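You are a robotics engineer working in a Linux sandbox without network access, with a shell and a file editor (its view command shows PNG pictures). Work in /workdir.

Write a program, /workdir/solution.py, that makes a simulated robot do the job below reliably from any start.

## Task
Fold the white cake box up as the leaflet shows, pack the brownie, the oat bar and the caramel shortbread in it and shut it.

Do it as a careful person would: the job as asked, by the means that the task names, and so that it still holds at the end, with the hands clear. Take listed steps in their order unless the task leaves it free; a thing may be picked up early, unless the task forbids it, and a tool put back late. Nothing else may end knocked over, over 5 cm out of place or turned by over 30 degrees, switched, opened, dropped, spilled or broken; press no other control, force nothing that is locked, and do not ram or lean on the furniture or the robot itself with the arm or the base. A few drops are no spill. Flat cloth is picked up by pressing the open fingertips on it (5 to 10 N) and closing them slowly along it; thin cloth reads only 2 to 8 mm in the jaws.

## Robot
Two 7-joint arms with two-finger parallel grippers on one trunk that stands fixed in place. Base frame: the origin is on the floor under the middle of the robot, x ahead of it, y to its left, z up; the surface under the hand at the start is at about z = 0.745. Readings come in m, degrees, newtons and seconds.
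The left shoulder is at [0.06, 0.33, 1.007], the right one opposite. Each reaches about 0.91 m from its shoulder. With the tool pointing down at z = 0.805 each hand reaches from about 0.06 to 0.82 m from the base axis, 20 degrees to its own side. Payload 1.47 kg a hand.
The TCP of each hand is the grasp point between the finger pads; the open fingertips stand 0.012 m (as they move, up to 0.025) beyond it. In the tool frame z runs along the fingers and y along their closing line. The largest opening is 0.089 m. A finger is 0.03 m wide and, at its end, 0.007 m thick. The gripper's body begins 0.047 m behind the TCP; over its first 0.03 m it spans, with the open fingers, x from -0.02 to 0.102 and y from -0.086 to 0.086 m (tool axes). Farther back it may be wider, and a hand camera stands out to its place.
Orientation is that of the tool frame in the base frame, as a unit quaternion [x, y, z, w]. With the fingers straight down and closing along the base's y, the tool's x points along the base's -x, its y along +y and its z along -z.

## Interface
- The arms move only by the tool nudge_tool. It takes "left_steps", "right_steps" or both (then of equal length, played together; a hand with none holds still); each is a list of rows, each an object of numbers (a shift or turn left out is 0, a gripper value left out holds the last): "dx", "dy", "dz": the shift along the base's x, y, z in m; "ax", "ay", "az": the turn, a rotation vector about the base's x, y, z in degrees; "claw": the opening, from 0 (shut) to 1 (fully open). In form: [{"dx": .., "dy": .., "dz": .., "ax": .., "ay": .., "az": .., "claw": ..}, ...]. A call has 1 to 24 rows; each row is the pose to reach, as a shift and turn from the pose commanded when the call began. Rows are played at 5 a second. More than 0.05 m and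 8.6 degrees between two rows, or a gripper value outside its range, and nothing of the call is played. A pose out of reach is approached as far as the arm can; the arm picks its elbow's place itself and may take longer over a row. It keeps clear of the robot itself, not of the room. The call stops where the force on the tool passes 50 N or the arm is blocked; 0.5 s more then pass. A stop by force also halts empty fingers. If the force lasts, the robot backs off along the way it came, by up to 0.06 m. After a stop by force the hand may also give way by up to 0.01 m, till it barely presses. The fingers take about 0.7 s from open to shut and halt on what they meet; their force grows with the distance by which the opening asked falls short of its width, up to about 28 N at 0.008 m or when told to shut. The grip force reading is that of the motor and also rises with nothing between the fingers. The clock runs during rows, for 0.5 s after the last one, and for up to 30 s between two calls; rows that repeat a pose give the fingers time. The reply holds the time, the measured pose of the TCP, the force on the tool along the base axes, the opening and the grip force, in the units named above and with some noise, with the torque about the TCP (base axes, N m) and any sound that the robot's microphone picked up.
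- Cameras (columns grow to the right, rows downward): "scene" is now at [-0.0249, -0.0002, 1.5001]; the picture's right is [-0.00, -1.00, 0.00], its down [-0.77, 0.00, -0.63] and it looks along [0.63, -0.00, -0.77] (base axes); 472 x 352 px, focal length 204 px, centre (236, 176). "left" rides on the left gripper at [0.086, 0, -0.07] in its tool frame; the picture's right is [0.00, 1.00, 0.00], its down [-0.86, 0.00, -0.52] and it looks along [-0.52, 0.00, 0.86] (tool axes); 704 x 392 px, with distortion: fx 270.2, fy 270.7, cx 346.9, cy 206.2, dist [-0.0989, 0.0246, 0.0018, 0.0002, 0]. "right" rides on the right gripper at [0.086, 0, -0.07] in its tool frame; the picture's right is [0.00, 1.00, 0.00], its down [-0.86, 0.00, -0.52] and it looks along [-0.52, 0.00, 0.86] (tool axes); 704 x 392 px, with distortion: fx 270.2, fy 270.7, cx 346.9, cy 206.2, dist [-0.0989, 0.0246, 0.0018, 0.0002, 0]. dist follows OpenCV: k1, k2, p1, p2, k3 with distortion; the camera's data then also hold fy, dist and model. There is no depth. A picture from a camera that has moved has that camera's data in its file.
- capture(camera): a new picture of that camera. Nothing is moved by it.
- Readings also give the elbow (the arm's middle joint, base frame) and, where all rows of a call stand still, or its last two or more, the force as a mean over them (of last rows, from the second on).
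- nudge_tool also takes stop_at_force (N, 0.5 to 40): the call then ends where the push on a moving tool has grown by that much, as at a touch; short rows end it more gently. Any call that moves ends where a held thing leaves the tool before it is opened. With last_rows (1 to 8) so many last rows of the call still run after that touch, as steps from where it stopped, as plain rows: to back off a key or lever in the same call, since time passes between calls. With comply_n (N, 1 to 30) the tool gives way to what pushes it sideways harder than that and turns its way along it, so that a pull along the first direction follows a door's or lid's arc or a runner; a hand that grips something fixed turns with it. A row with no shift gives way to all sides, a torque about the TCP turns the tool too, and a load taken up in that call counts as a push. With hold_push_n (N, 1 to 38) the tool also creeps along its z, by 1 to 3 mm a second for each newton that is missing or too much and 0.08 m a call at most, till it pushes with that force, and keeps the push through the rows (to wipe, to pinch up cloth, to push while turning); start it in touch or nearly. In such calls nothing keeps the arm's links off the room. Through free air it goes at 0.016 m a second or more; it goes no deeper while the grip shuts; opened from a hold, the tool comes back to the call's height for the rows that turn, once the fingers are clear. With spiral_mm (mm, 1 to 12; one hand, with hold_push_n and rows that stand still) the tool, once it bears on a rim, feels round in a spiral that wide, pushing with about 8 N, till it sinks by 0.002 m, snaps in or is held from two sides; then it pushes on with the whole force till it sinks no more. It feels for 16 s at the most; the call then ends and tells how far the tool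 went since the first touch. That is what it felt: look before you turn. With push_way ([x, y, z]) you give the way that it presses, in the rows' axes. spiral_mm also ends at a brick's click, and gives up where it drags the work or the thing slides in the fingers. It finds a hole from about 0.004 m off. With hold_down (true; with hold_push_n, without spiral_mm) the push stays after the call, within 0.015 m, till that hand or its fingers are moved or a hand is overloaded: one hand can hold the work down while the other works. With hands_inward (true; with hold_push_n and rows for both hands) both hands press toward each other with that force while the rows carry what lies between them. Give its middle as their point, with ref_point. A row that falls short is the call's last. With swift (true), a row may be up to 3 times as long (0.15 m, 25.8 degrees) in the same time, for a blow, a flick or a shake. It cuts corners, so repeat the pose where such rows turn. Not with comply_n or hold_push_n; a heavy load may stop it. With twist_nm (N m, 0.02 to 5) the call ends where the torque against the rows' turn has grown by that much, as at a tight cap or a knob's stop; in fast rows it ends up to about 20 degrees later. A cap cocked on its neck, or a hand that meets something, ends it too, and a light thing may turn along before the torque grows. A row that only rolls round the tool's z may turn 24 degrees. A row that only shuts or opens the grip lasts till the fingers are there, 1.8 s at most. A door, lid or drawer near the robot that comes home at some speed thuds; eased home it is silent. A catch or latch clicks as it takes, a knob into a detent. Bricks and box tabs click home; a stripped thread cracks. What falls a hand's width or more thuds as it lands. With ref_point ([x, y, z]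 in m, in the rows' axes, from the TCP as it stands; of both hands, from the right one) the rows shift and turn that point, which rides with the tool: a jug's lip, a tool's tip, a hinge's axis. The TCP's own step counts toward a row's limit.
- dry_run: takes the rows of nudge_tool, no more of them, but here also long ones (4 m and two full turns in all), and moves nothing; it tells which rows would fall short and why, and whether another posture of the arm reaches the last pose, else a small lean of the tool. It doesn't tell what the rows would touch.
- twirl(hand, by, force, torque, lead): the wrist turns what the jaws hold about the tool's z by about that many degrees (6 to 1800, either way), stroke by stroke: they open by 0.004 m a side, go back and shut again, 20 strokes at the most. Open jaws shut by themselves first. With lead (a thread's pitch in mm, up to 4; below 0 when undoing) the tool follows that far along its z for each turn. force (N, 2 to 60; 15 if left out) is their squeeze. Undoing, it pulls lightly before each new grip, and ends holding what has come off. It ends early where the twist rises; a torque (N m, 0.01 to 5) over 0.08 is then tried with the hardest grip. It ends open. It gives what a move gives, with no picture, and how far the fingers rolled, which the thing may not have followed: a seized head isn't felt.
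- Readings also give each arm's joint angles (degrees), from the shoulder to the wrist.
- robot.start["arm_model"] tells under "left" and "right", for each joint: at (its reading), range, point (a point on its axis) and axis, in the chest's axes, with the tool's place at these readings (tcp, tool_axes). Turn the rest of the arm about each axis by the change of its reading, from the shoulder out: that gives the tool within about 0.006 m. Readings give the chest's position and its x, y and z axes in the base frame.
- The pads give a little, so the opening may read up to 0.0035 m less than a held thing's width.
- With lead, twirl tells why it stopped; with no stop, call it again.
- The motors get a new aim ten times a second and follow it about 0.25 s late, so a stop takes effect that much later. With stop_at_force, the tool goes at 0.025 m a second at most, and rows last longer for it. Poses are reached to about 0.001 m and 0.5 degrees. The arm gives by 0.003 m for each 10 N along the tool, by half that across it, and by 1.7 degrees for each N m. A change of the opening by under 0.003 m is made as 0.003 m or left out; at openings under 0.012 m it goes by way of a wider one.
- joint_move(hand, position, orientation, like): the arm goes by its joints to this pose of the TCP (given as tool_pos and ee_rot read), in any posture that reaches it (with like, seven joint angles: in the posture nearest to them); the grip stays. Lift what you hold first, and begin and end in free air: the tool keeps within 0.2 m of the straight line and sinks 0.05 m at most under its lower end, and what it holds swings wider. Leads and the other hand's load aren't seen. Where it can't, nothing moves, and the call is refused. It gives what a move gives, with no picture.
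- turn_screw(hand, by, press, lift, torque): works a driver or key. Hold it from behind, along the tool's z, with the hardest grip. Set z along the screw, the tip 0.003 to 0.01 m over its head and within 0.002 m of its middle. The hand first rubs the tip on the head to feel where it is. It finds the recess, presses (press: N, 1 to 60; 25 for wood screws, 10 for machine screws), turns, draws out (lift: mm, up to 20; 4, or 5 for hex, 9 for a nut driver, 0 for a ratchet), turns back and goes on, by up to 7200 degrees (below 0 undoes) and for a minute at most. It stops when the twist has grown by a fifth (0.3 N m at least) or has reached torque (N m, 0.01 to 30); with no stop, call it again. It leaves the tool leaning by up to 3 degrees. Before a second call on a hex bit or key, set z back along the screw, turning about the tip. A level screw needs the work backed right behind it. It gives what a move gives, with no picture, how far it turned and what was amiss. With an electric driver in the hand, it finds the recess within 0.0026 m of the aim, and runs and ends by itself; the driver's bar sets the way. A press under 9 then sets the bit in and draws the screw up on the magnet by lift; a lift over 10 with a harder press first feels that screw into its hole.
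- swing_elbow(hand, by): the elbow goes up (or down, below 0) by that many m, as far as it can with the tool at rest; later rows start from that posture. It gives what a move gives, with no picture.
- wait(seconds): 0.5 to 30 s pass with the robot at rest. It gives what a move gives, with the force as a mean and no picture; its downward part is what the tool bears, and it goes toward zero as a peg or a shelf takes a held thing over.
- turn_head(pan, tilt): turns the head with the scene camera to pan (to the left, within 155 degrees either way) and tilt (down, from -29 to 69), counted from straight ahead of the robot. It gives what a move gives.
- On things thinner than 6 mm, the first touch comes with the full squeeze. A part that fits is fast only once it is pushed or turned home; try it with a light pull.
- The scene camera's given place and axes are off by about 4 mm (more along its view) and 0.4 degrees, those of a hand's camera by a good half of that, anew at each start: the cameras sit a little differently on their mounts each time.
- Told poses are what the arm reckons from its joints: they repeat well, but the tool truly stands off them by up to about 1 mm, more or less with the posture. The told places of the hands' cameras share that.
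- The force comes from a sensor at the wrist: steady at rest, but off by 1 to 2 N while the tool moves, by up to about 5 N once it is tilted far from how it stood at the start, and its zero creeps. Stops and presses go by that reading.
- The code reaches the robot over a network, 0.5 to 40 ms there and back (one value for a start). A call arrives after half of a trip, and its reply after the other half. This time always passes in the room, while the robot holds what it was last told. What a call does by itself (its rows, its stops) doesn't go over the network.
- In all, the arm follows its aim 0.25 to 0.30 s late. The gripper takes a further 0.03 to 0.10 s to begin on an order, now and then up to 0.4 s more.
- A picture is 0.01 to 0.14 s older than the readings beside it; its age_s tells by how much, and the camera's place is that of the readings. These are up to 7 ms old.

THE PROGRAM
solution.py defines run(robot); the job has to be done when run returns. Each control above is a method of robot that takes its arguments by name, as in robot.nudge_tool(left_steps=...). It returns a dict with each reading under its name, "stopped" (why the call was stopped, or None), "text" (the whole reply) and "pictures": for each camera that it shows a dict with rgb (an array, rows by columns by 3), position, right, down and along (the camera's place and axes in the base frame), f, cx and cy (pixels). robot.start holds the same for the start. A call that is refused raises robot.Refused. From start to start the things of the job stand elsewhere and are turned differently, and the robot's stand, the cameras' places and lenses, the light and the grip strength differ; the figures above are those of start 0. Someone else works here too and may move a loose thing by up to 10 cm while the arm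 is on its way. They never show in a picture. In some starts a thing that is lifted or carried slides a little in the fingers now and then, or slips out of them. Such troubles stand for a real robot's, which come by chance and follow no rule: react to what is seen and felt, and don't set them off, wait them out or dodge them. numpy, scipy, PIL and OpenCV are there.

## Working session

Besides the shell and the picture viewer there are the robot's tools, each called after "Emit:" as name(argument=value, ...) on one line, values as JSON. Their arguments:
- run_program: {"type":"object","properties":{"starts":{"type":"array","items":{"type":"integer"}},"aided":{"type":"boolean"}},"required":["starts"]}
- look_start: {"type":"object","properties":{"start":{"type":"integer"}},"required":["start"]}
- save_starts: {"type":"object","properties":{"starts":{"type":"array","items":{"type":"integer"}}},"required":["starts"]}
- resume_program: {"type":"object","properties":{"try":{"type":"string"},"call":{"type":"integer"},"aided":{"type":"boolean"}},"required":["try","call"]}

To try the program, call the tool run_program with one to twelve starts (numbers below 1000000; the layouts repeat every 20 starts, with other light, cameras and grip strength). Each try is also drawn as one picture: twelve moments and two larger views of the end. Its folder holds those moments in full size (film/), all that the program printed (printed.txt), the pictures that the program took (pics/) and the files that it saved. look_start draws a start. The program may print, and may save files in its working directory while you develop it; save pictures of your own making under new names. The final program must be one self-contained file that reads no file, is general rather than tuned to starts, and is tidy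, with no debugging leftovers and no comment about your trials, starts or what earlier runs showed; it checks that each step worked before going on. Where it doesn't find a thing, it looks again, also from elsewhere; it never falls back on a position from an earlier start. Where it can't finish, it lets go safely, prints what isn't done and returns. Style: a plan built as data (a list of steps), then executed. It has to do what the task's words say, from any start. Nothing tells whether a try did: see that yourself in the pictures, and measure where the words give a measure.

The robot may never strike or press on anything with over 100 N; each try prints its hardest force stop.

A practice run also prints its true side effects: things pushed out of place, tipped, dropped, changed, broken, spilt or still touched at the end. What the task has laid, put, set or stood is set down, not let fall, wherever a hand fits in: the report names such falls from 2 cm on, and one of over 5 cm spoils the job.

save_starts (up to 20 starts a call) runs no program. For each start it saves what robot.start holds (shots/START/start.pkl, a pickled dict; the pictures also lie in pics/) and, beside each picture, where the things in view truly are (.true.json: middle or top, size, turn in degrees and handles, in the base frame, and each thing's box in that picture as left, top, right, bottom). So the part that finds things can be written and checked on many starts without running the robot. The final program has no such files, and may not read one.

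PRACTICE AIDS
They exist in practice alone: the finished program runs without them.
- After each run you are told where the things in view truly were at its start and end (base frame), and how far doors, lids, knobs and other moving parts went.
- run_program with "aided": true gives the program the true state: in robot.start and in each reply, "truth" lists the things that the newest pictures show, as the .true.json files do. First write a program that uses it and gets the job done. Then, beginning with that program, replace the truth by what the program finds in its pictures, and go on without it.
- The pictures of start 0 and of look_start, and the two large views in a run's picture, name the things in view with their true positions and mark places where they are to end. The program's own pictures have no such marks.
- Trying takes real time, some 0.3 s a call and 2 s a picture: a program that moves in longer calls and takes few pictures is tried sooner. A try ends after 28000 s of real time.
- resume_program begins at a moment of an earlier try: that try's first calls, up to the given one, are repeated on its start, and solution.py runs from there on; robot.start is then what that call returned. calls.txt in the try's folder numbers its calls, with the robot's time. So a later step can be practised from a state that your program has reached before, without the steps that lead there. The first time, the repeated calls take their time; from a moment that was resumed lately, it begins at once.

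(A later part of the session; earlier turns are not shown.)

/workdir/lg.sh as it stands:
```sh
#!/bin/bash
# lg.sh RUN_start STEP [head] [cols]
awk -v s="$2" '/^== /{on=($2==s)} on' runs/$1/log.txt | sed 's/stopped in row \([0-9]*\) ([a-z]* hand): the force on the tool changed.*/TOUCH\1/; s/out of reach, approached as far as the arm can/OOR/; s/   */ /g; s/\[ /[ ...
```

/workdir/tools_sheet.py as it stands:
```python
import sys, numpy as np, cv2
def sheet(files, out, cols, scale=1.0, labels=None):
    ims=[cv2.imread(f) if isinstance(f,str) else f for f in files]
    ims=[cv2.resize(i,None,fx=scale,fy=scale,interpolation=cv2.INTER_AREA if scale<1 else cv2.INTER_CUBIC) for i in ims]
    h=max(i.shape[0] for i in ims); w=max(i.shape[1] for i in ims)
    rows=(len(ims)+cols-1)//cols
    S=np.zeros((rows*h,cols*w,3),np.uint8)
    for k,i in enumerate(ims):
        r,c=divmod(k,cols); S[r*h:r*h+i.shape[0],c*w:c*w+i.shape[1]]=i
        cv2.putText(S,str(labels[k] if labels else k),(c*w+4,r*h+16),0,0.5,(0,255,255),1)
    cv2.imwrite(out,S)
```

```bash
cd /workdir; ./lg.sh 067_start73 6 30 | tail -14; echo; ./lg.sh 067_start64 6 30 | tail -10; echo; ./lg.sh 067_start69 6 60 | tail -32
```

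```text
 158 261s R [0.4 -222. 3.7] F[0.1 0.1 -0.1] j7=120 |[0 2 1] t0
 159 264s R [2.8 -215.6 -0.2] F[-0.3 -4. 6.5] j7=121 |[0 2 1] t0
 160 265s L [0.4 59.7 7.6] F[-0.8 8.3 25.6] j7=67 R [3.2 -212.1 -0.1] F[-0.8 -5.8 8.9] j7=121 |[0 2 1] t0
 161 266s R [3.3 -212.1 -0.2] F[-1. -10.5 7.6] j7=122 |[0 1 1] t0
 162 268s R [3.4 -212.1 -0.2] F[0.3 -12.2 4.6] j7=122 |[0 1 1] t0
 163 271s R [3.2 -179.8 48.2] F[-0.3 -5.5 6.4] j7=124 WT=15 IW=56 |[0 2 1] t0
 164 273s L [0.3 59.8 7.8] F[-1.1 2.4 25.7] w0.0/19 j7=66 R [0.5 -221.2 42. ] F[-0.1 0.1 -0.2] j7=119 WT=3 IW=24 |[0 2 1] t0
 165 274s R [0.7 -221.8 109.7] F[-0.1 -0.2 0. ] j7=119 |[0 2 1] t0
 look [488.2 145.7 0.5] err [0.4 -1.9 -0.2] 0.92 IW=24.2+2.4 1.6s
 169 279s R [0.4 -224.7 96.4] F[-0.2 -0.3 0. ] w45.5/0 j7=-17 |[0 1 1] t0
 170 282s R [0.9 -163.7 24.5] F[1. -1.6 1.3] w4.4/5 j7=-19 WT=10 IW=44 |[0 1 1] t0
 171 288s R [0.4 -125.8 66.7] F[-0.8 0.1 2.2] w3.3/4 j7=48 FW=42 WT=12 IW=51 |[0 1 1] t0
 172 291s R [0.5 -142.3 127. ] F[-0.1 -0.1 0. ] w29.7/0 j7=32 FW=38 WT=4 IW=26 |[0 1 1] t0
 look [488.5 145.7 0.5] err [0.9 -1.5 0. ] 0.91 FW=37.5+0.8 WT=4.4-3.5 IW=25.6+4.0 0.5s

 161 274s R [1.7 -211.5 0. ] F[1.2 -12.8 3.7] j7=126 |[1 1 1] t0
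 162 278s R [1.4 -177.5 48.8] F[-0.9 -5.3 6.4] j7=128 WT=14 IW=59 |[1 1 1] t0
 163 280s L [1.6 59.2 7.6] F[-0.3 2.7 23.7] j7=67 R [-0.8 -221. 42.7] F[0.1 -0.1 0.2] j7=123 WT=2 IW=27 |[1 1 1] t0
 164 282s R [-0.2 -221.4 109. ] F[0.1 -0.3 0. ] j7=122 |[1 1 1] t0
 look [479.7 150.5 -0.3] err [-0.7 -1.9 0. ] 0.91 IW=26.7+2.4 1.6s
 168 287s R [-0.3 -224.1 96.5] F[0.4 -0.3 0.4] w46.1/0 j7=-17 |[0 1 1] t0
 169 290s R [0.3 -163.4 25.5] F[-0.6 -1.4 4. ] w3.6/6 j7=-19 WT=8 IW=48 |[0 1 1] t0
 170 296s R [-0.2 -124.5 67.6] F[-0.8 -0.3 1.8] w3.1/6 j7=51 nS=86 FW=41 WT=11 IW=54 fS=86 |[0 1 1] t0
 171 298s R [0.2 -142.1 125.8] F[0.1 -0.3 0.1] w29.5/0 j7=34 FW=38 WT=3 IW=28 |[0 1 1] t0
 look [480.7 150.4 -0.1] err [0.3 -1.6 0.1] 0.89 FW=37.5+1.7 WT=3.1-2.3 IW=27.9+1.4 0.3s

 183 308s R [0.5 -150. 253.3] F[0.2 0.3 0.1] w50.1/0 j7=33 |[-6 3 1] t0
 184 311s R [-16.2 -448. 251.9] F[0.3 0.2 0.2] w50.1/0 j7=95 |[-6 3 1] t0
 look [485.3 148.8 -0.1] err [3.1 -2.4 -0.1] 0.91 FW=38.2-7.9 WT=2.1+90.4 IW=27.8-90.7 3.1s
 188 316s L [0.7 59.9 99.8] F[0.2 0.3 0.6] j7=77 |[-3 2 1] t0
 look [485.3 150.1 0. ] err [3.2 -1. 0. ] 0.91 0.2s
 192 317s L [-0.5 60. 69.8] F[0.2 0.2 0.2] j7=74 |[-3 1 1] t0
 193 320s L [-0.1 59.8 8.7] F[0.1 -0.1 0.9] j7=68 |[-3 1 1] t0
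 194 322s L [0.2 60. 8. ] F[-2.8 0.4 23.5] j7=67 |[-3 1 1] t0
 195 323s L [0.2 60. 8. ] F[-0.7 2.6 22. ] j7=67 |[-3 1 1] t0
 196 324s L [0.2 60. 8. ] F[0.2 2.3 23.3] j7=67 |[-3 1 1] t0
 look [484.1 149.6 -0.1] err [1.9 -1.4 -0.1] 0.78 0.2s
 200 327s R [-0.5 -201.9 134.5] F[-0.5 0.7 -0.1] w46.8/0 j7=-10 |[-2 1 1] t0
 201 331s R [0.3 -154.1 54.5] F[-0.3 -1.3 1.7] w2.7/25 j7=-16 FW=31 WT=1 IW=27 |[-2 1 1] t0
 202 336s R [-0.5 -124. 68.1] F[-2.1 -1.6 3.7] w2.7/24 j7=46 fS=85 FW=44 WT=10 IW=53 |[-2 0 1] t0
 203 339s R [0.2 -140.9 126.7] F[0.1 0.3 -0.2] w30.3/0 j7=31 FW=41 WT=2 IW=28 |[-2 1 1] t0
 look FAILED [484.1 149.6 -0.1] err [1.9 -0.9 0.1] 0.81 FW=40.6-10.6 WT=2.2+89.9 IW=27.9-91.1 3.5s
!!!! raise the front wall: the box is not seen as it should be
 207 344s R [0.3 -140.7 128.8] F[-0. 0.3 0.3] w50.4/0 j7=31 |[-2 1 1] t0
 208 347s R [0.2 -150.4 248.9] F[0.2 0.1 0. ] w50.4/0 j7=33 |[-2 1 1] t0
 209 350s L [-8.1 88.9 109.4] F[0.4 0.2 0.2] j7=74 |[-5 2 1] t0
 look [481. 150. -0.2] err [2.4 -1.6 0. ] 0.97 FW=40.6-8.1 WT=2.2+91.0 IW=27.8-90.0 0.4s
 213 351s L [0.4 60. 99.6] F[0.4 0.2 0.5] j7=76 |[-2 2 1] t0
 look [481.1 149.9 -0.2] err [2.3 -1.7 -0.1] 0.97 0.2s
 217 353s L [0.1 59.5 69.5] F[0.4 0.1 0.3] j7=73 |[-2 2 1] t0
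 218 356s L [-0.3 60.1 8.7] F[-0.5 -0. 1.8] j7=67 |[-2 2 1] t0
 219 357s L [-0.1 60. 8.1] F[-2.2 0.4 21.8] j7=66 FW=40 |[-2 2 1] t0
 220 358s L [-0.1 59.9 8.1] F[-1.6 2.8 24.7] j7=66 |[-2 2 1] t0
 look [480.6 149.6 -0.3] err [1.8 -2. -0.2] 0.89 0.2s
 224 360s R [0.2 -193.3 141.3] F[0.2 0.2 0.3] w47.1/0 j7=0 |[-2 2 1] t0
 225 369s R [0.5 -152. 58.1] F[0.2 -2.3 2.8] w2.7/6 j7=-7 FW=31 IW=30 |[-2 2 1] t0
 226 374s R [0.3 -124.9 68.5] F[1.9 0.2 2.4] w3.3/6 j7=44 nS=85 FW=42 WT=10 IW=54 |[-2 1 1] t0
 227 377s R [0.2 -141.7 127.2] F[0.2 -0.1 0. ] w30.3/0 j7=30 WT=2 IW=28 |[-2 1 1] t0
```

```bash
cd /workdir; ./lg.sh 067_start70 17 60 200
```

```text
== 17 pack the oat bar (after call 379)
 380 625s R [-40.8 25.3 138.1] F[0.3 -0.1 0.5] w71.3/0 j7=60 |[1 1 1] t0
 381 628s R [110.7 -358.2 229.4] F[0.3 0.3 0.9] w88.8/0 j7=23 |[1 1 1] t0
 cake oat bar [742. -327. 753. 79.] true [743. -327. 753. 79. 0.] True
 look [487.8 155. 1.1] err [-1. -2.1 0.1] 0.92 0.2s
 386 631s R [246.3 -487. 87.8] F[-0.2 -0.6 0.3] w60.5/0 j7=-85 |[1 2 1] t0
 cake oat bar [743. -325. 753. 79.] true [743. -327. 753. 79. 0.] True
 388 632s R [247.2 -484.3 48.1] F[0.2 -0. 0.8] w60.5/0 j7=-85 |[1 2 1] t0
 cake oat bar [744. -326. 753. 79.] true [743. -327. 753. 79. 0.] True
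 390 634s R [246.9 -484.8 17.9] F[-0.1 0. 0.6] w60.5/0 j7=-85 |[1 2 1] t0
 391 636s R [246.9 -484.8 15.9] F[-0.1 -0.1 0.3] w48.5/0 j7=-85 |[1 2 1] t0
 392 638s R [247. -484.8 15.5] F[0.1 -0. 0.5] w43.7/4 j7=-85 |[1 2 1] t0
 393 640s R [246.7 -484.8 47.9] F[0.3 -0.2 -0.3] w43.7/4 j7=-85 |[1 2 1] t0
 394 641s R [187.2 -400.5 47.9] F[-0.4 0.6 0.3] w42.0/0 j7=-60 |[1 2 1] t0 stopped in row 6 (right hand): the held thing left the tool; the commanded pose is now the measured one
!!!! pack the oat bar: the oat bar has slipped out of the fingers
 395 643s R [187.3 -400.4 51.2] F[-0.1 -0.1 0.1] w61.9/0 j7=-60 |[1 2 1] t0
 396 646s R [187.6 -401.4 171. ] F[-0. -0.1 0.1] w61.9/0 j7=-58 |[1 2 1] t0
 look [488. 155.1 1.1] err [-0.7 -2. 0.2] 0.95 0.2s
 400 647s R [186.7 -401.5 170.9] F[0.1 -0.2 0.3] w61.9/0 j7=-58 |[1 2 1] t0
 401 649s R [108.9 -356.6 228.5] F[0.5 -0.2 0.1] w88.8/0 j7=24 |[1 2 1] t0
 cake oat bar [713. -289. 745. 67.] true [712. -287. 753. 67. 0.] True
 look [487.9 155.3 1.1] err [-0.9 -1.8 0.2] 0.93 0.2s
 406 652s R [216. -448.3 79.7] F[0.4 -0.3 0.5] w61.2/0 j7=-70 |[1 2 1] t0
 cake oat bar [711. -290. 745. 66.] true [712. -287. 753. 67. 0.] True
 408 653s R [213.9 -450.2 40.6] F[-0.1 0.1 1.1] w61.2/0 j7=-70 |[1 2 1] t0
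 cake oat bar [711. -291. 745. 66.] true [712. -287. 753. 67. 0.] True
 410 655s R [214. -449.8 29.6] F[-0.6 -0.3 1.8] w61.2/0 j7=-70 |[1 2 1] t0 TOUCH5
!!!! pack the oat bar: the fingers meet something beside the oat bar
 411 656s R [213.8 -449.8 34.8] F[-0.2 -0.1 0.6] w81.1/0 j7=-70 |[1 2 1] t0
 412 659s R [214.5 -449.7 155.6] F[-0.3 0. 0.6] w81.1/0 j7=-68 |[1 2 1] t0
 look [488.2 155.2 1.2] err [-0.5 -2.1 0.2] 0.96 0.3s
 416 660s R [213.3 -449.6 155.3] F[-0.1 -0.2 0.5] w81.1/0 j7=-68 |[1 2 1] t0
 417 663s R [109.2 -357.3 227.8] F[0.4 0.1 0.4] w87.1/0 j7=24 |[1 2 1] t0
 cake oat bar [713. -289. 745. 67.] true [712. -287. 753. 67. 0.] True
 look [487.8 155.3 1.1] err [-1. -1.8 0.1] 0.92 0.3s
 422 666s R [217.7 -447.8 80.9] F[0.3 -0.2 1.1] w60.7/0 j7=-69 |[1 2 1] t0
 cake oat bar [711. -290. 745. 66.] true [712. -287. 753. 67. 0.] True
 424 667s R [214.8 -449.5 38.6] F[-0.1 0. 0.8] w60.5/0 j7=-69 |[1 2 1] t0
 cake oat bar [712. -290. 745. 67.] true [712. -287. 753. 67. 0.] True
 426 669s R [214.9 -449.7 29.9] F[0.1 -0.2 1.2] w60.7/0 j7=-69 |[1 2 1] t0 TOUCH4
!!!! pack the oat bar: the fingers meet something beside the oat bar
 427 670s R [214.6 -449.6 35.2] F[0. 0. 0.5] w80.4/0 j7=-69 |[1 2 1] t0
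 428 673s R [214.8 -450.3 155.6] F[-0. -0.3 0.6] w80.4/0 j7=-67 |[1 2 1] t0
!!!! FAILED 17 pack the oat bar
```

```bash
cd /workdir; ./lg.sh 067_start73 7 14; ./lg.sh 067_start64 7 12; ./lg.sh 067_start69 6 24 | tail -6; cat t5.py | head -30; cat ck.py | head -40
```

```text
== 7 roll the front wall over the ears (after call 175)
 look [488.4 145.7 0.5] err [0.8 -1.6 -0. ] 0.90 0.3s
 179 292s R [35.8 -194.3 125.2] F[-0.1 0. 0. ] w60.1/0 j7=30 |[0 1 1] t0
 180 294s R [36.1 -195.1 76.5] F[0.2 -1.4 1.5] w60.1/0 j7=30 FW=32 IW=30 |[0 1 1] t0
 181 299s R [35.9 -86.3 63.6] F[-0.2 -0.2 -0.3] w54.3/0 j7=40 FW=37 IW=25 |[0 1 1] t0
 182 300s R [35.6 -81.9 60.5] F[-0. -0.1 -0.3] w51.7/0 j7=40 |[0 1 1] t0
 183 305s R [35.5 -78.9 29.1] F[-0.1 -0.3 -0.3] w29.7/0 j7=40 |[0 1 1] t0
 184 307s R [35.5 -89.3 18. ] F[-0.3 -0.2 -0.2] w9.2/0 j7=40 |[0 1 1] t0
 185 309s R [35.5 -87.6 18.5] F[0. 2.6 0. ] w3.3/23 j7=40 fS=85 fFE=90 |[0 1 1] t0
 186 311s R [38.9 -89.2 13.1] F[-0.5 1.1 0.5] w16.1/0 j7=34 FW=31 fFE=84 |[0 1 1] t0
 187 312s R [37.9 -88.1 13.6] F[-0.8 3.3 -0.5] w3.3/23 j7=34 fFE=90 |[-1 1 1] t0
 188 315s R [38.3 -89.7 13.2] F[-0.3 0.9 -0.4] w15.6/0 j7=34 FW=29 fFE=84 |[-1 1 1] t0
 189 316s R [38.9 -88.7 13.9] F[-1. 3.3 -0.5] w3.3/23 j7=34 fFE=90 |[-1 1 1] t0
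 190 320s R [39.2 -89.2 13.3] F[-0.6 0.6 -0.4] w16.5/0 j7=34 fFE=84 |[-1 1 1] t0
== 7 roll the front wall over the ears (after call 174)
 look [480.5 150.4 -0.2] err [0.1 -1.7 -0. ] 0.89 0.2s
 178 300s R [35.5 -193.9 124.6] F[0. -0.2 -0.1] w59.5/0 j7=32 |[-1 2 1] t0
 179 302s R [35. -194.1 75.8] F[-0.4 -1.6 1.3] w59.3/0 j7=32 FW=34 IW=31 |[-1 2 1] t0
 180 307s R [35.1 -85.1 65.2] F[0.7 -0.8 2.9] w55.9/0 j7=42 nFE=87 FW=71 WT=14 IW=74 fFE=87 |[-1 2 1] t0
 181 308s R [35.1 -81.1 61.5] F[0.6 -1. 2.7] w53.3/1 j7=42 FW=73 IW=79 |[-1 2 1] t0
 182 312s R [35. -76.6 31.4] F[1. 0.8 3.7] w30.0/0 j7=42 nFE=90 FW=90 WT=12 IW=124 fFE=90 |[-1 2 1] t0
 183 315s R [35.1 -81.4 26.7] F[-2.1 3. 11.7] w19.2/23 j7=42 WT=31 IW=126 |[-1 2 1] t0
 184 316s R [35.1 -85.6 22.4] F[-1.6 0.6 7.1] w11.3/21 j7=42 nS=87 WT=51 IW=124 fS=87 |[-1 2 1] t0
 185 318s R [36.2 -84.9 14.4] F[-1.2 2.7 2.5] w16.1/1 j7=36 WT=49 IW=122 |[-1 2 1] t0
 186 320s R [36.3 -86.6 12.9] F[-0.9 2.5 0.8] w9.1/28 j7=36 WT=58 IW=122 |[-1 2 1] t0
 187 321s R [36.4 -88.6 12.9] F[-3.3 0.1 1.3] w9.1/28 j7=36 |[-1 -1 1] t0
 170 288s R [0.5 -124.4 67.2] F[-1.7 -1. 3.4] w3.3/8 j7=48 nS=86 FW=42 WT=10 IW=54 |[-2 2 1] t0
 171 291s R [1. -141.2 127.1] F[0.2 0.1 0. ] w30.0/0 j7=32 FW=39 WT=2 IW=28 |[-2 2 1] t0
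 look FAILED [487.9 148. -0.2] err [1.8 -1.6 -0.1] 0.71 FW=39.2-39.2 WT=2.2-2.2 IW=27.9-0.2 3.1s
!!!! raise the front wall: the box is not seen as it should be
 175 296s R [0.4 -141. 128. ] F[0.1 0.1 0. ] w50.1/0 j7=32 |[-2 1 1] t0
 176 299s R [0.5 -150.7 247.7] F[-0.2 -0.1 0. ] w50.1/0 j7=33 |[-2 1 1] t0
from vt import *
def one(r):
    out=[]
    for d in load(r):
        if d['kind']!='look' or not d['args']: continue
        V=mkviews(d,d['mounts']); box=d['prior']; moved=d['args']; T=d['box']
        free = {**{name: 0.5 for name in PANELS if abs(box[name]) > 3}, **dict.fromkeys(moved, 3), **LOOSE}
        best=rival=adjust(V,box,free)
        for name in moved:
            rival = max(({**rival, name: angle} for angle in np.arange(-60, 101, 4.0)),
                    key=lambda state: merit(V, state, riders(name, moved), 2.5) - 0.03 * abs(state[name] - box[name]))
        e=lambda b:max(abs(b[n]-T[n]) for n in moved)
        if max(abs(rival[n]-best[n]) for n in moved)>6:
            rival=adjust(V,rival,free)
            if max(abs(rival[n]-best[n]) for n in moved)>5 or e(best)>7: out.append(f"{r[2:3]}_{r[-2:]} {d['step'][-14:]} gain {merit(V,rival)-merit(V,best):.0f} best {e(best):.0f} rival {e(rival):.0f} {int(borne_out(V,best,moved))} "+' '.join(f'{ab(n)}={T[n]:.0f}/{best[n]:.0f}/{rival[n]:.0f}' for n in moved if abs(best[n]-rival[n])>4 or abs(best[n]-T[n])>6))
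        elif e(best)>7: out.append(f"{r} {d['step'][-14:]} MISSED "+' '.join(f'{ab(n)}={T[n]:.0f}/{best[n]:.0f}' for n in moved))
    return out
if __name__=='__main__':
    from multiprocessing import Pool
    cv2.setNumThreads(1)
    rs=[p.split('/')[-1] for a in sys.argv[1:] for p in sorted(glob.glob(f'runs/{a}*'))]
    for o in Pool(2).imap(one,rs):
        for l in o: print(l,flush=True)
from vt import *
RUNS=['063_start%d'%s for s in (22,24,26,30,34,35,36)]+['061_start0','061_start17','061_start8']
def white_of(D,M):
    W={}
    P=place(patch(-70,70,-80,300)+UP*3,*pose(D[1]['box']))
    for c in CAMERAS:
        W[c]=np.median(np.concatenate([v.sample(v.rgb,v.pixels(P)[None])[0][v.shows(P)] for v in mkviews(D[1],M) if v.name==c]),0)
    return W
def cases():
    for r in RUNS:
        D=load(r); M=mounts_of(D); W=white_of(D,M)
        for i,d in enumerate(D):
            if d['kind']=='cakes': yield r,i,d,mkviews(d,M),W
```

```bash
cd /workdir; ./lg.sh 067_start69 10 40 | tail -27; ./lg.sh 067_start64 10 40 | tail -9;  ./lg.sh 067_start70 10 40 | tail -9; grep -A1 "cake " runs/067_start{64,69}/log.txt | grep cake | cut -c25-130 | head -30; cat vt.py
```

```text
== 10 fold the far back ear in (after call 286)
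 look [483.5 149. 0.1] err [2.7 -1.2 0.1] 0.84 0.2s
 290 484s L [109.3 130.1 103.4] F[-0. -0.2 0.4] w80.1/0 j7=-104 |[-3 1 1] t0
 291 492s L [106.3 130.8 34.4] F[-2.1 1.1 2.3] w3.3/5 j7=-102 |[-3 2 1] t0
 292 497s L [45.2 107.3 35.9] F[0.3 2.4 0.1] w3.3/5 j7=-12 |[-2 2 1] t0
 293 503s L [68.6 47.3 35.3] F[-7.9 5.9 5.2] w4.5/6 j7=82 |[-2 2 2] t0
 294 505s L [41.7 92.3 35.8] F[1.4 1.7 -0.3] w3.3/6 j7=8 |[-2 2 1] t0
 295 510s L [41.3 92.3 35.9] F[-1.1 1.7 0.2] w3.3/5 j7=8 |[-2 2 1] t0
 296 514s L [41.7 92.5 35.9] F[-1.2 2. 0.2] w3.3/5 j7=8 |[-2 2 1] t0
 297 519s L [41.3 92.6 35.8] F[-1.8 2. 0.5] w3.3/5 j7=8 |[-2 2 1] t0
 298 521s L [44. 91.9 111.3] F[0.1 -0.3 0.1] w24.0/0 j7=7 |[-2 2 1] t0
 look [483.8 149.5 -1. ] err [1.3 -1.8 0. ] 0.89 fBE=85.9-2.2 1.3s
!!!! fold the far back ear in: the far back ear stands at 84 degrees
 302 523s R [39.6 -51.9 5.6] F[-0.8 -2.8 15. ] j7=108 fBE=86 |[-2 2 1] t0
 look [483.9 149.6 -0.9] err [1.5 -1.9 0.1] 0.89 0.2s
 306 524s L [44. 93.6 105.8] F[0. -0.2 0.3] w39.9/0 j7=4 |[-2 2 1] t0
 307 528s L [41.8 95.1 37.1] F[0.1 3.2 1.7] w3.3/25 j7=4 fBE=84 |[-2 2 1] t0
 308 534s L [53.2 60.5 36.4] F[0.7 3.3 1.4] w3.3/25 j7=53 fBE=131 |[-1 2 1] t0
 309 535s L [42.5 93.1 37. ] F[0.7 4. 1.9] w3.3/25 j7=7 fBE=86 |[-1 2 1] t0
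 310 540s L [42.2 93.1 37. ] F[1.3 3.6 1.6] w3.3/25 j7=7 |[-1 1 1] t0
 311 544s L [41.9 93.1 36.8] F[-0.3 3.5 2.6] w3.3/25 j7=7 |[-1 1 1] t0
 312 549s L [41.9 93. 36.8] F[1.2 3.4 1.6] w3.3/25 j7=7 |[-1 1 1] t0
 313 551s L [43.4 91.7 111.2] F[0.3 0.4 -0.1] w23.7/0 j7=6 |[-1 1 1] t0
 look [484.8 149.4 -1.1] err [1.6 -1.8 0.1] 0.89 fBE=86.2-1.7 1.2s
 235 405s L [106.8 129.4 34.1] F[-1.4 2.5 0.2] w2.9/25 j7=-102 |[0 1 1] t0
 236 410s L [45.7 105.2 35.7] F[1.2 2.1 -0.2] w3.1/24 j7=-12 |[0 1 1] t0
 237 416s L [69.2 45.5 34.9] F[-7.1 6.3 3.6] w3.1/25 j7=80 nBE=86
 238 418s L [42.4 90.7 35.6] F[1.6 2.7 -0.3] w3.1/25 j7=8 |[1 0 1] t0
 239 423s L [42.4 91.2 35.7] F[0.5 2.7 -0.3] w3.1/25 j7=8 |[1 1 1] t0
 240 427s L [42.3 91. 35.7] F[1.2 3. 0. ] w3.1/25 j7=8 |[1 1 1] t0
 241 432s L [42.3 91.2 35.7] F[0.9 3.6 0. ] w3.1/25 j7=8 |[1 1 1] t0
 242 434s L [44.9 90.7 111.5] F[-0.4 0.4 0.4] w24.0/0 j7=7 |[1 1 1] t0
 look [483.3 149.8 0.2] err [0.1 -1.5 0. ] 0.86 fBE=85.9+0.0 1.4s
 236 394s L [107.5 130.8 33.5] F[-0.1 0.9 2.2] w2.9/24 j7=-99 |[1 1 1] t0
 237 400s L [46.2 106.4 35.2] F[0.7 0.6 0.1] w3.1/24 j7=-10 |[1 1 1] t0
 238 405s L [69.8 46.4 34.3] F[-6.5 4.8 3.1] w3.1/25 j7=82 |[1 1 2] t0
 239 408s L [42.4 92. 35.3] F[0.6 1.4 -0.3] w3.1/25 j7=9 |[1 1 1] t0
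 240 412s L [42.5 92. 35.4] F[-0.7 1.8 0.4] w3.1/24 j7=9 |[1 1 1] t0
 241 417s L [42.4 92. 35.3] F[1.8 1.4 -0.3] w3.1/25 j7=9 |[1 2 1] t0
 242 421s L [42.4 92.2 35.4] F[1. 1.9 0.2] w3.1/26 j7=10 |[1 2 1] t0
 243 423s L [44.7 91.6 111.5] F[0.8 0.4 0.4] w24.0/0 j7=8 |[1 2 1] t0
 look [488.7 155.3 0.8] err [-0.7 -0.4 0. ] 0.90 fBE=85.8+0.1 1.5s
:   cake brownie None true [ 553. -327.  753.   -3.    0.] True
:   cake brownie [ 553. -325.  753.    0.] true [ 553. -327.  753.   -3.    0.] True
:   cake brownie [ 554. -327.  753.   86.] true [ 553. -327.  753.   -3.    0.] True
:   cake brownie [ 557. -327.  753.   87.] true [ 553. -327.  753.   -3.    0.] True
:   cake brownie [443.6 174.6 748.    0. ] true [442. 176. 748.   0.   0.] True
:   cake oat bar [ 567. -237.  753.  170.] true [ 565. -238.  753.  -10.    0.] True
:   cake oat bar [ 566. -238.  753.  169.] true [ 565. -238.  753.  -10.    0.] True
:   cake oat bar [ 566. -237.  753.  170.] true [ 565. -238.  753.  -10.    0.] True
:   cake oat bar [500.3 119.8 748.    0. ] true [499. 119. 748.   0.   0.] True
:   cake caramel shortbread [ 579. -149.  753.  175.] true [ 577. -149.  753.   -5.    0.] True
:   cake caramel shortbread [ 578. -149.  753.  174.] true [ 577. -149.  753.   -5.    0.] True
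:   cake caramel shortbread [ 578. -149.  753.  174.] true [ 577. -149.  753.   -5.    0.] True
:   cake caramel shortbread [513.3 190.  748.   91. ] true [513. 189. 748.  90.   0.] True
:   cake brownie [ 521. -225.  753.   84.] true [ 520. -225.  753.  -96.    0.] True
:   cake brownie [ 518. -226.  753.   82.] true [ 520. -225.  753.  -96.    0.] True
:   cake brownie [ 522. -227.  753.   84.] true [ 520. -225.  753.  -96.    0.] True
:   cake brownie [449.3 174.2 748.    0. ] true [449. 175. 748. -91.   0.] True
:   cake oat bar [ 611. -241.  753.   76.] true [ 609. -241.  753. -103.    0.] True
:   cake oat bar [ 610. -240.  753.   76.] true [ 609. -241.  753. -103.    0.] True
:   cake oat bar [ 610. -241.  753.   77.] true [ 609. -241.  753. -103.    0.] True
:   cake oat bar [501.7 116.9 748.   -3. ] true [499. 118. 748. 179.   0.] True
:   cake caramel shortbread [ 697. -258.  753.   82.] true [ 697. -258.  753.  -98.    0.] True
:   cake caramel shortbread [ 698. -257.  753.   81.] true [ 697. -258.  753.  -98.    0.] True
:   cake caramel shortbread [ 698. -258.  753.   81.] true [ 697. -258.  753.  -98.    0.] True
:   cake caramel shortbread [517.1 187.3 748.   89. ] true [516. 188. 748. -91.   0.] True
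import pickle,glob,time,sys,os
import numpy as np,cv2
np.set_printoptions(precision=1,suppress=True,linewidth=200)
for f in sorted(glob.glob('/workdir/src/*.py')): exec(compile(open(f).read(),f,'exec'))
from tools_sheet import sheet
def ab(n): return {"lid": "lid", "tuck": "T", "far wing": "fWg", "near wing": "nWg"}.get(n) or "".join(w[0] if w in ("near", "far") else w[0].upper() for w in n.split())
def load(run): return pickle.load(open(f'/workdir/runs/{run}/data.pkl','rb'))
def mkviews(d,mounts=None): return [View(v['name'],dict(v['meta'],rgb=cv2.imdecode(v['png'],1)),v['balls'],mounts[v['name']] if mounts else np.zeros(6)) for v in d['views']]
def draw(v,box,scale=1):
    im=cv2.resize(np.clip(v.rgb[...,::-1]*1.2,0,255).astype(np.uint8),None,fx=scale,fy=scale,interpolation=cv2.INTER_CUBIC); e=Edges(v,box)
    for p,s,st in zip(e.pixels,e.support(1.5),e.stripe):
        cv2.circle(im,tuple(np.round(((p+.5)*scale-.5)*16).astype(int)),16,((255,0,0) if st else (0,255,0)) if s>.5 else (0,0,255),-1,cv2.LINE_AA,4)
    return im
def pose(b): return np.array([b[k] for k in POSE])
def mounts_of(D):
    M={k:np.zeros(6) for k in CAMERAS}; adjust(mkviews(D[1]),D[1]['box'],dict.fromkeys(POSE,20),M); return M
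```

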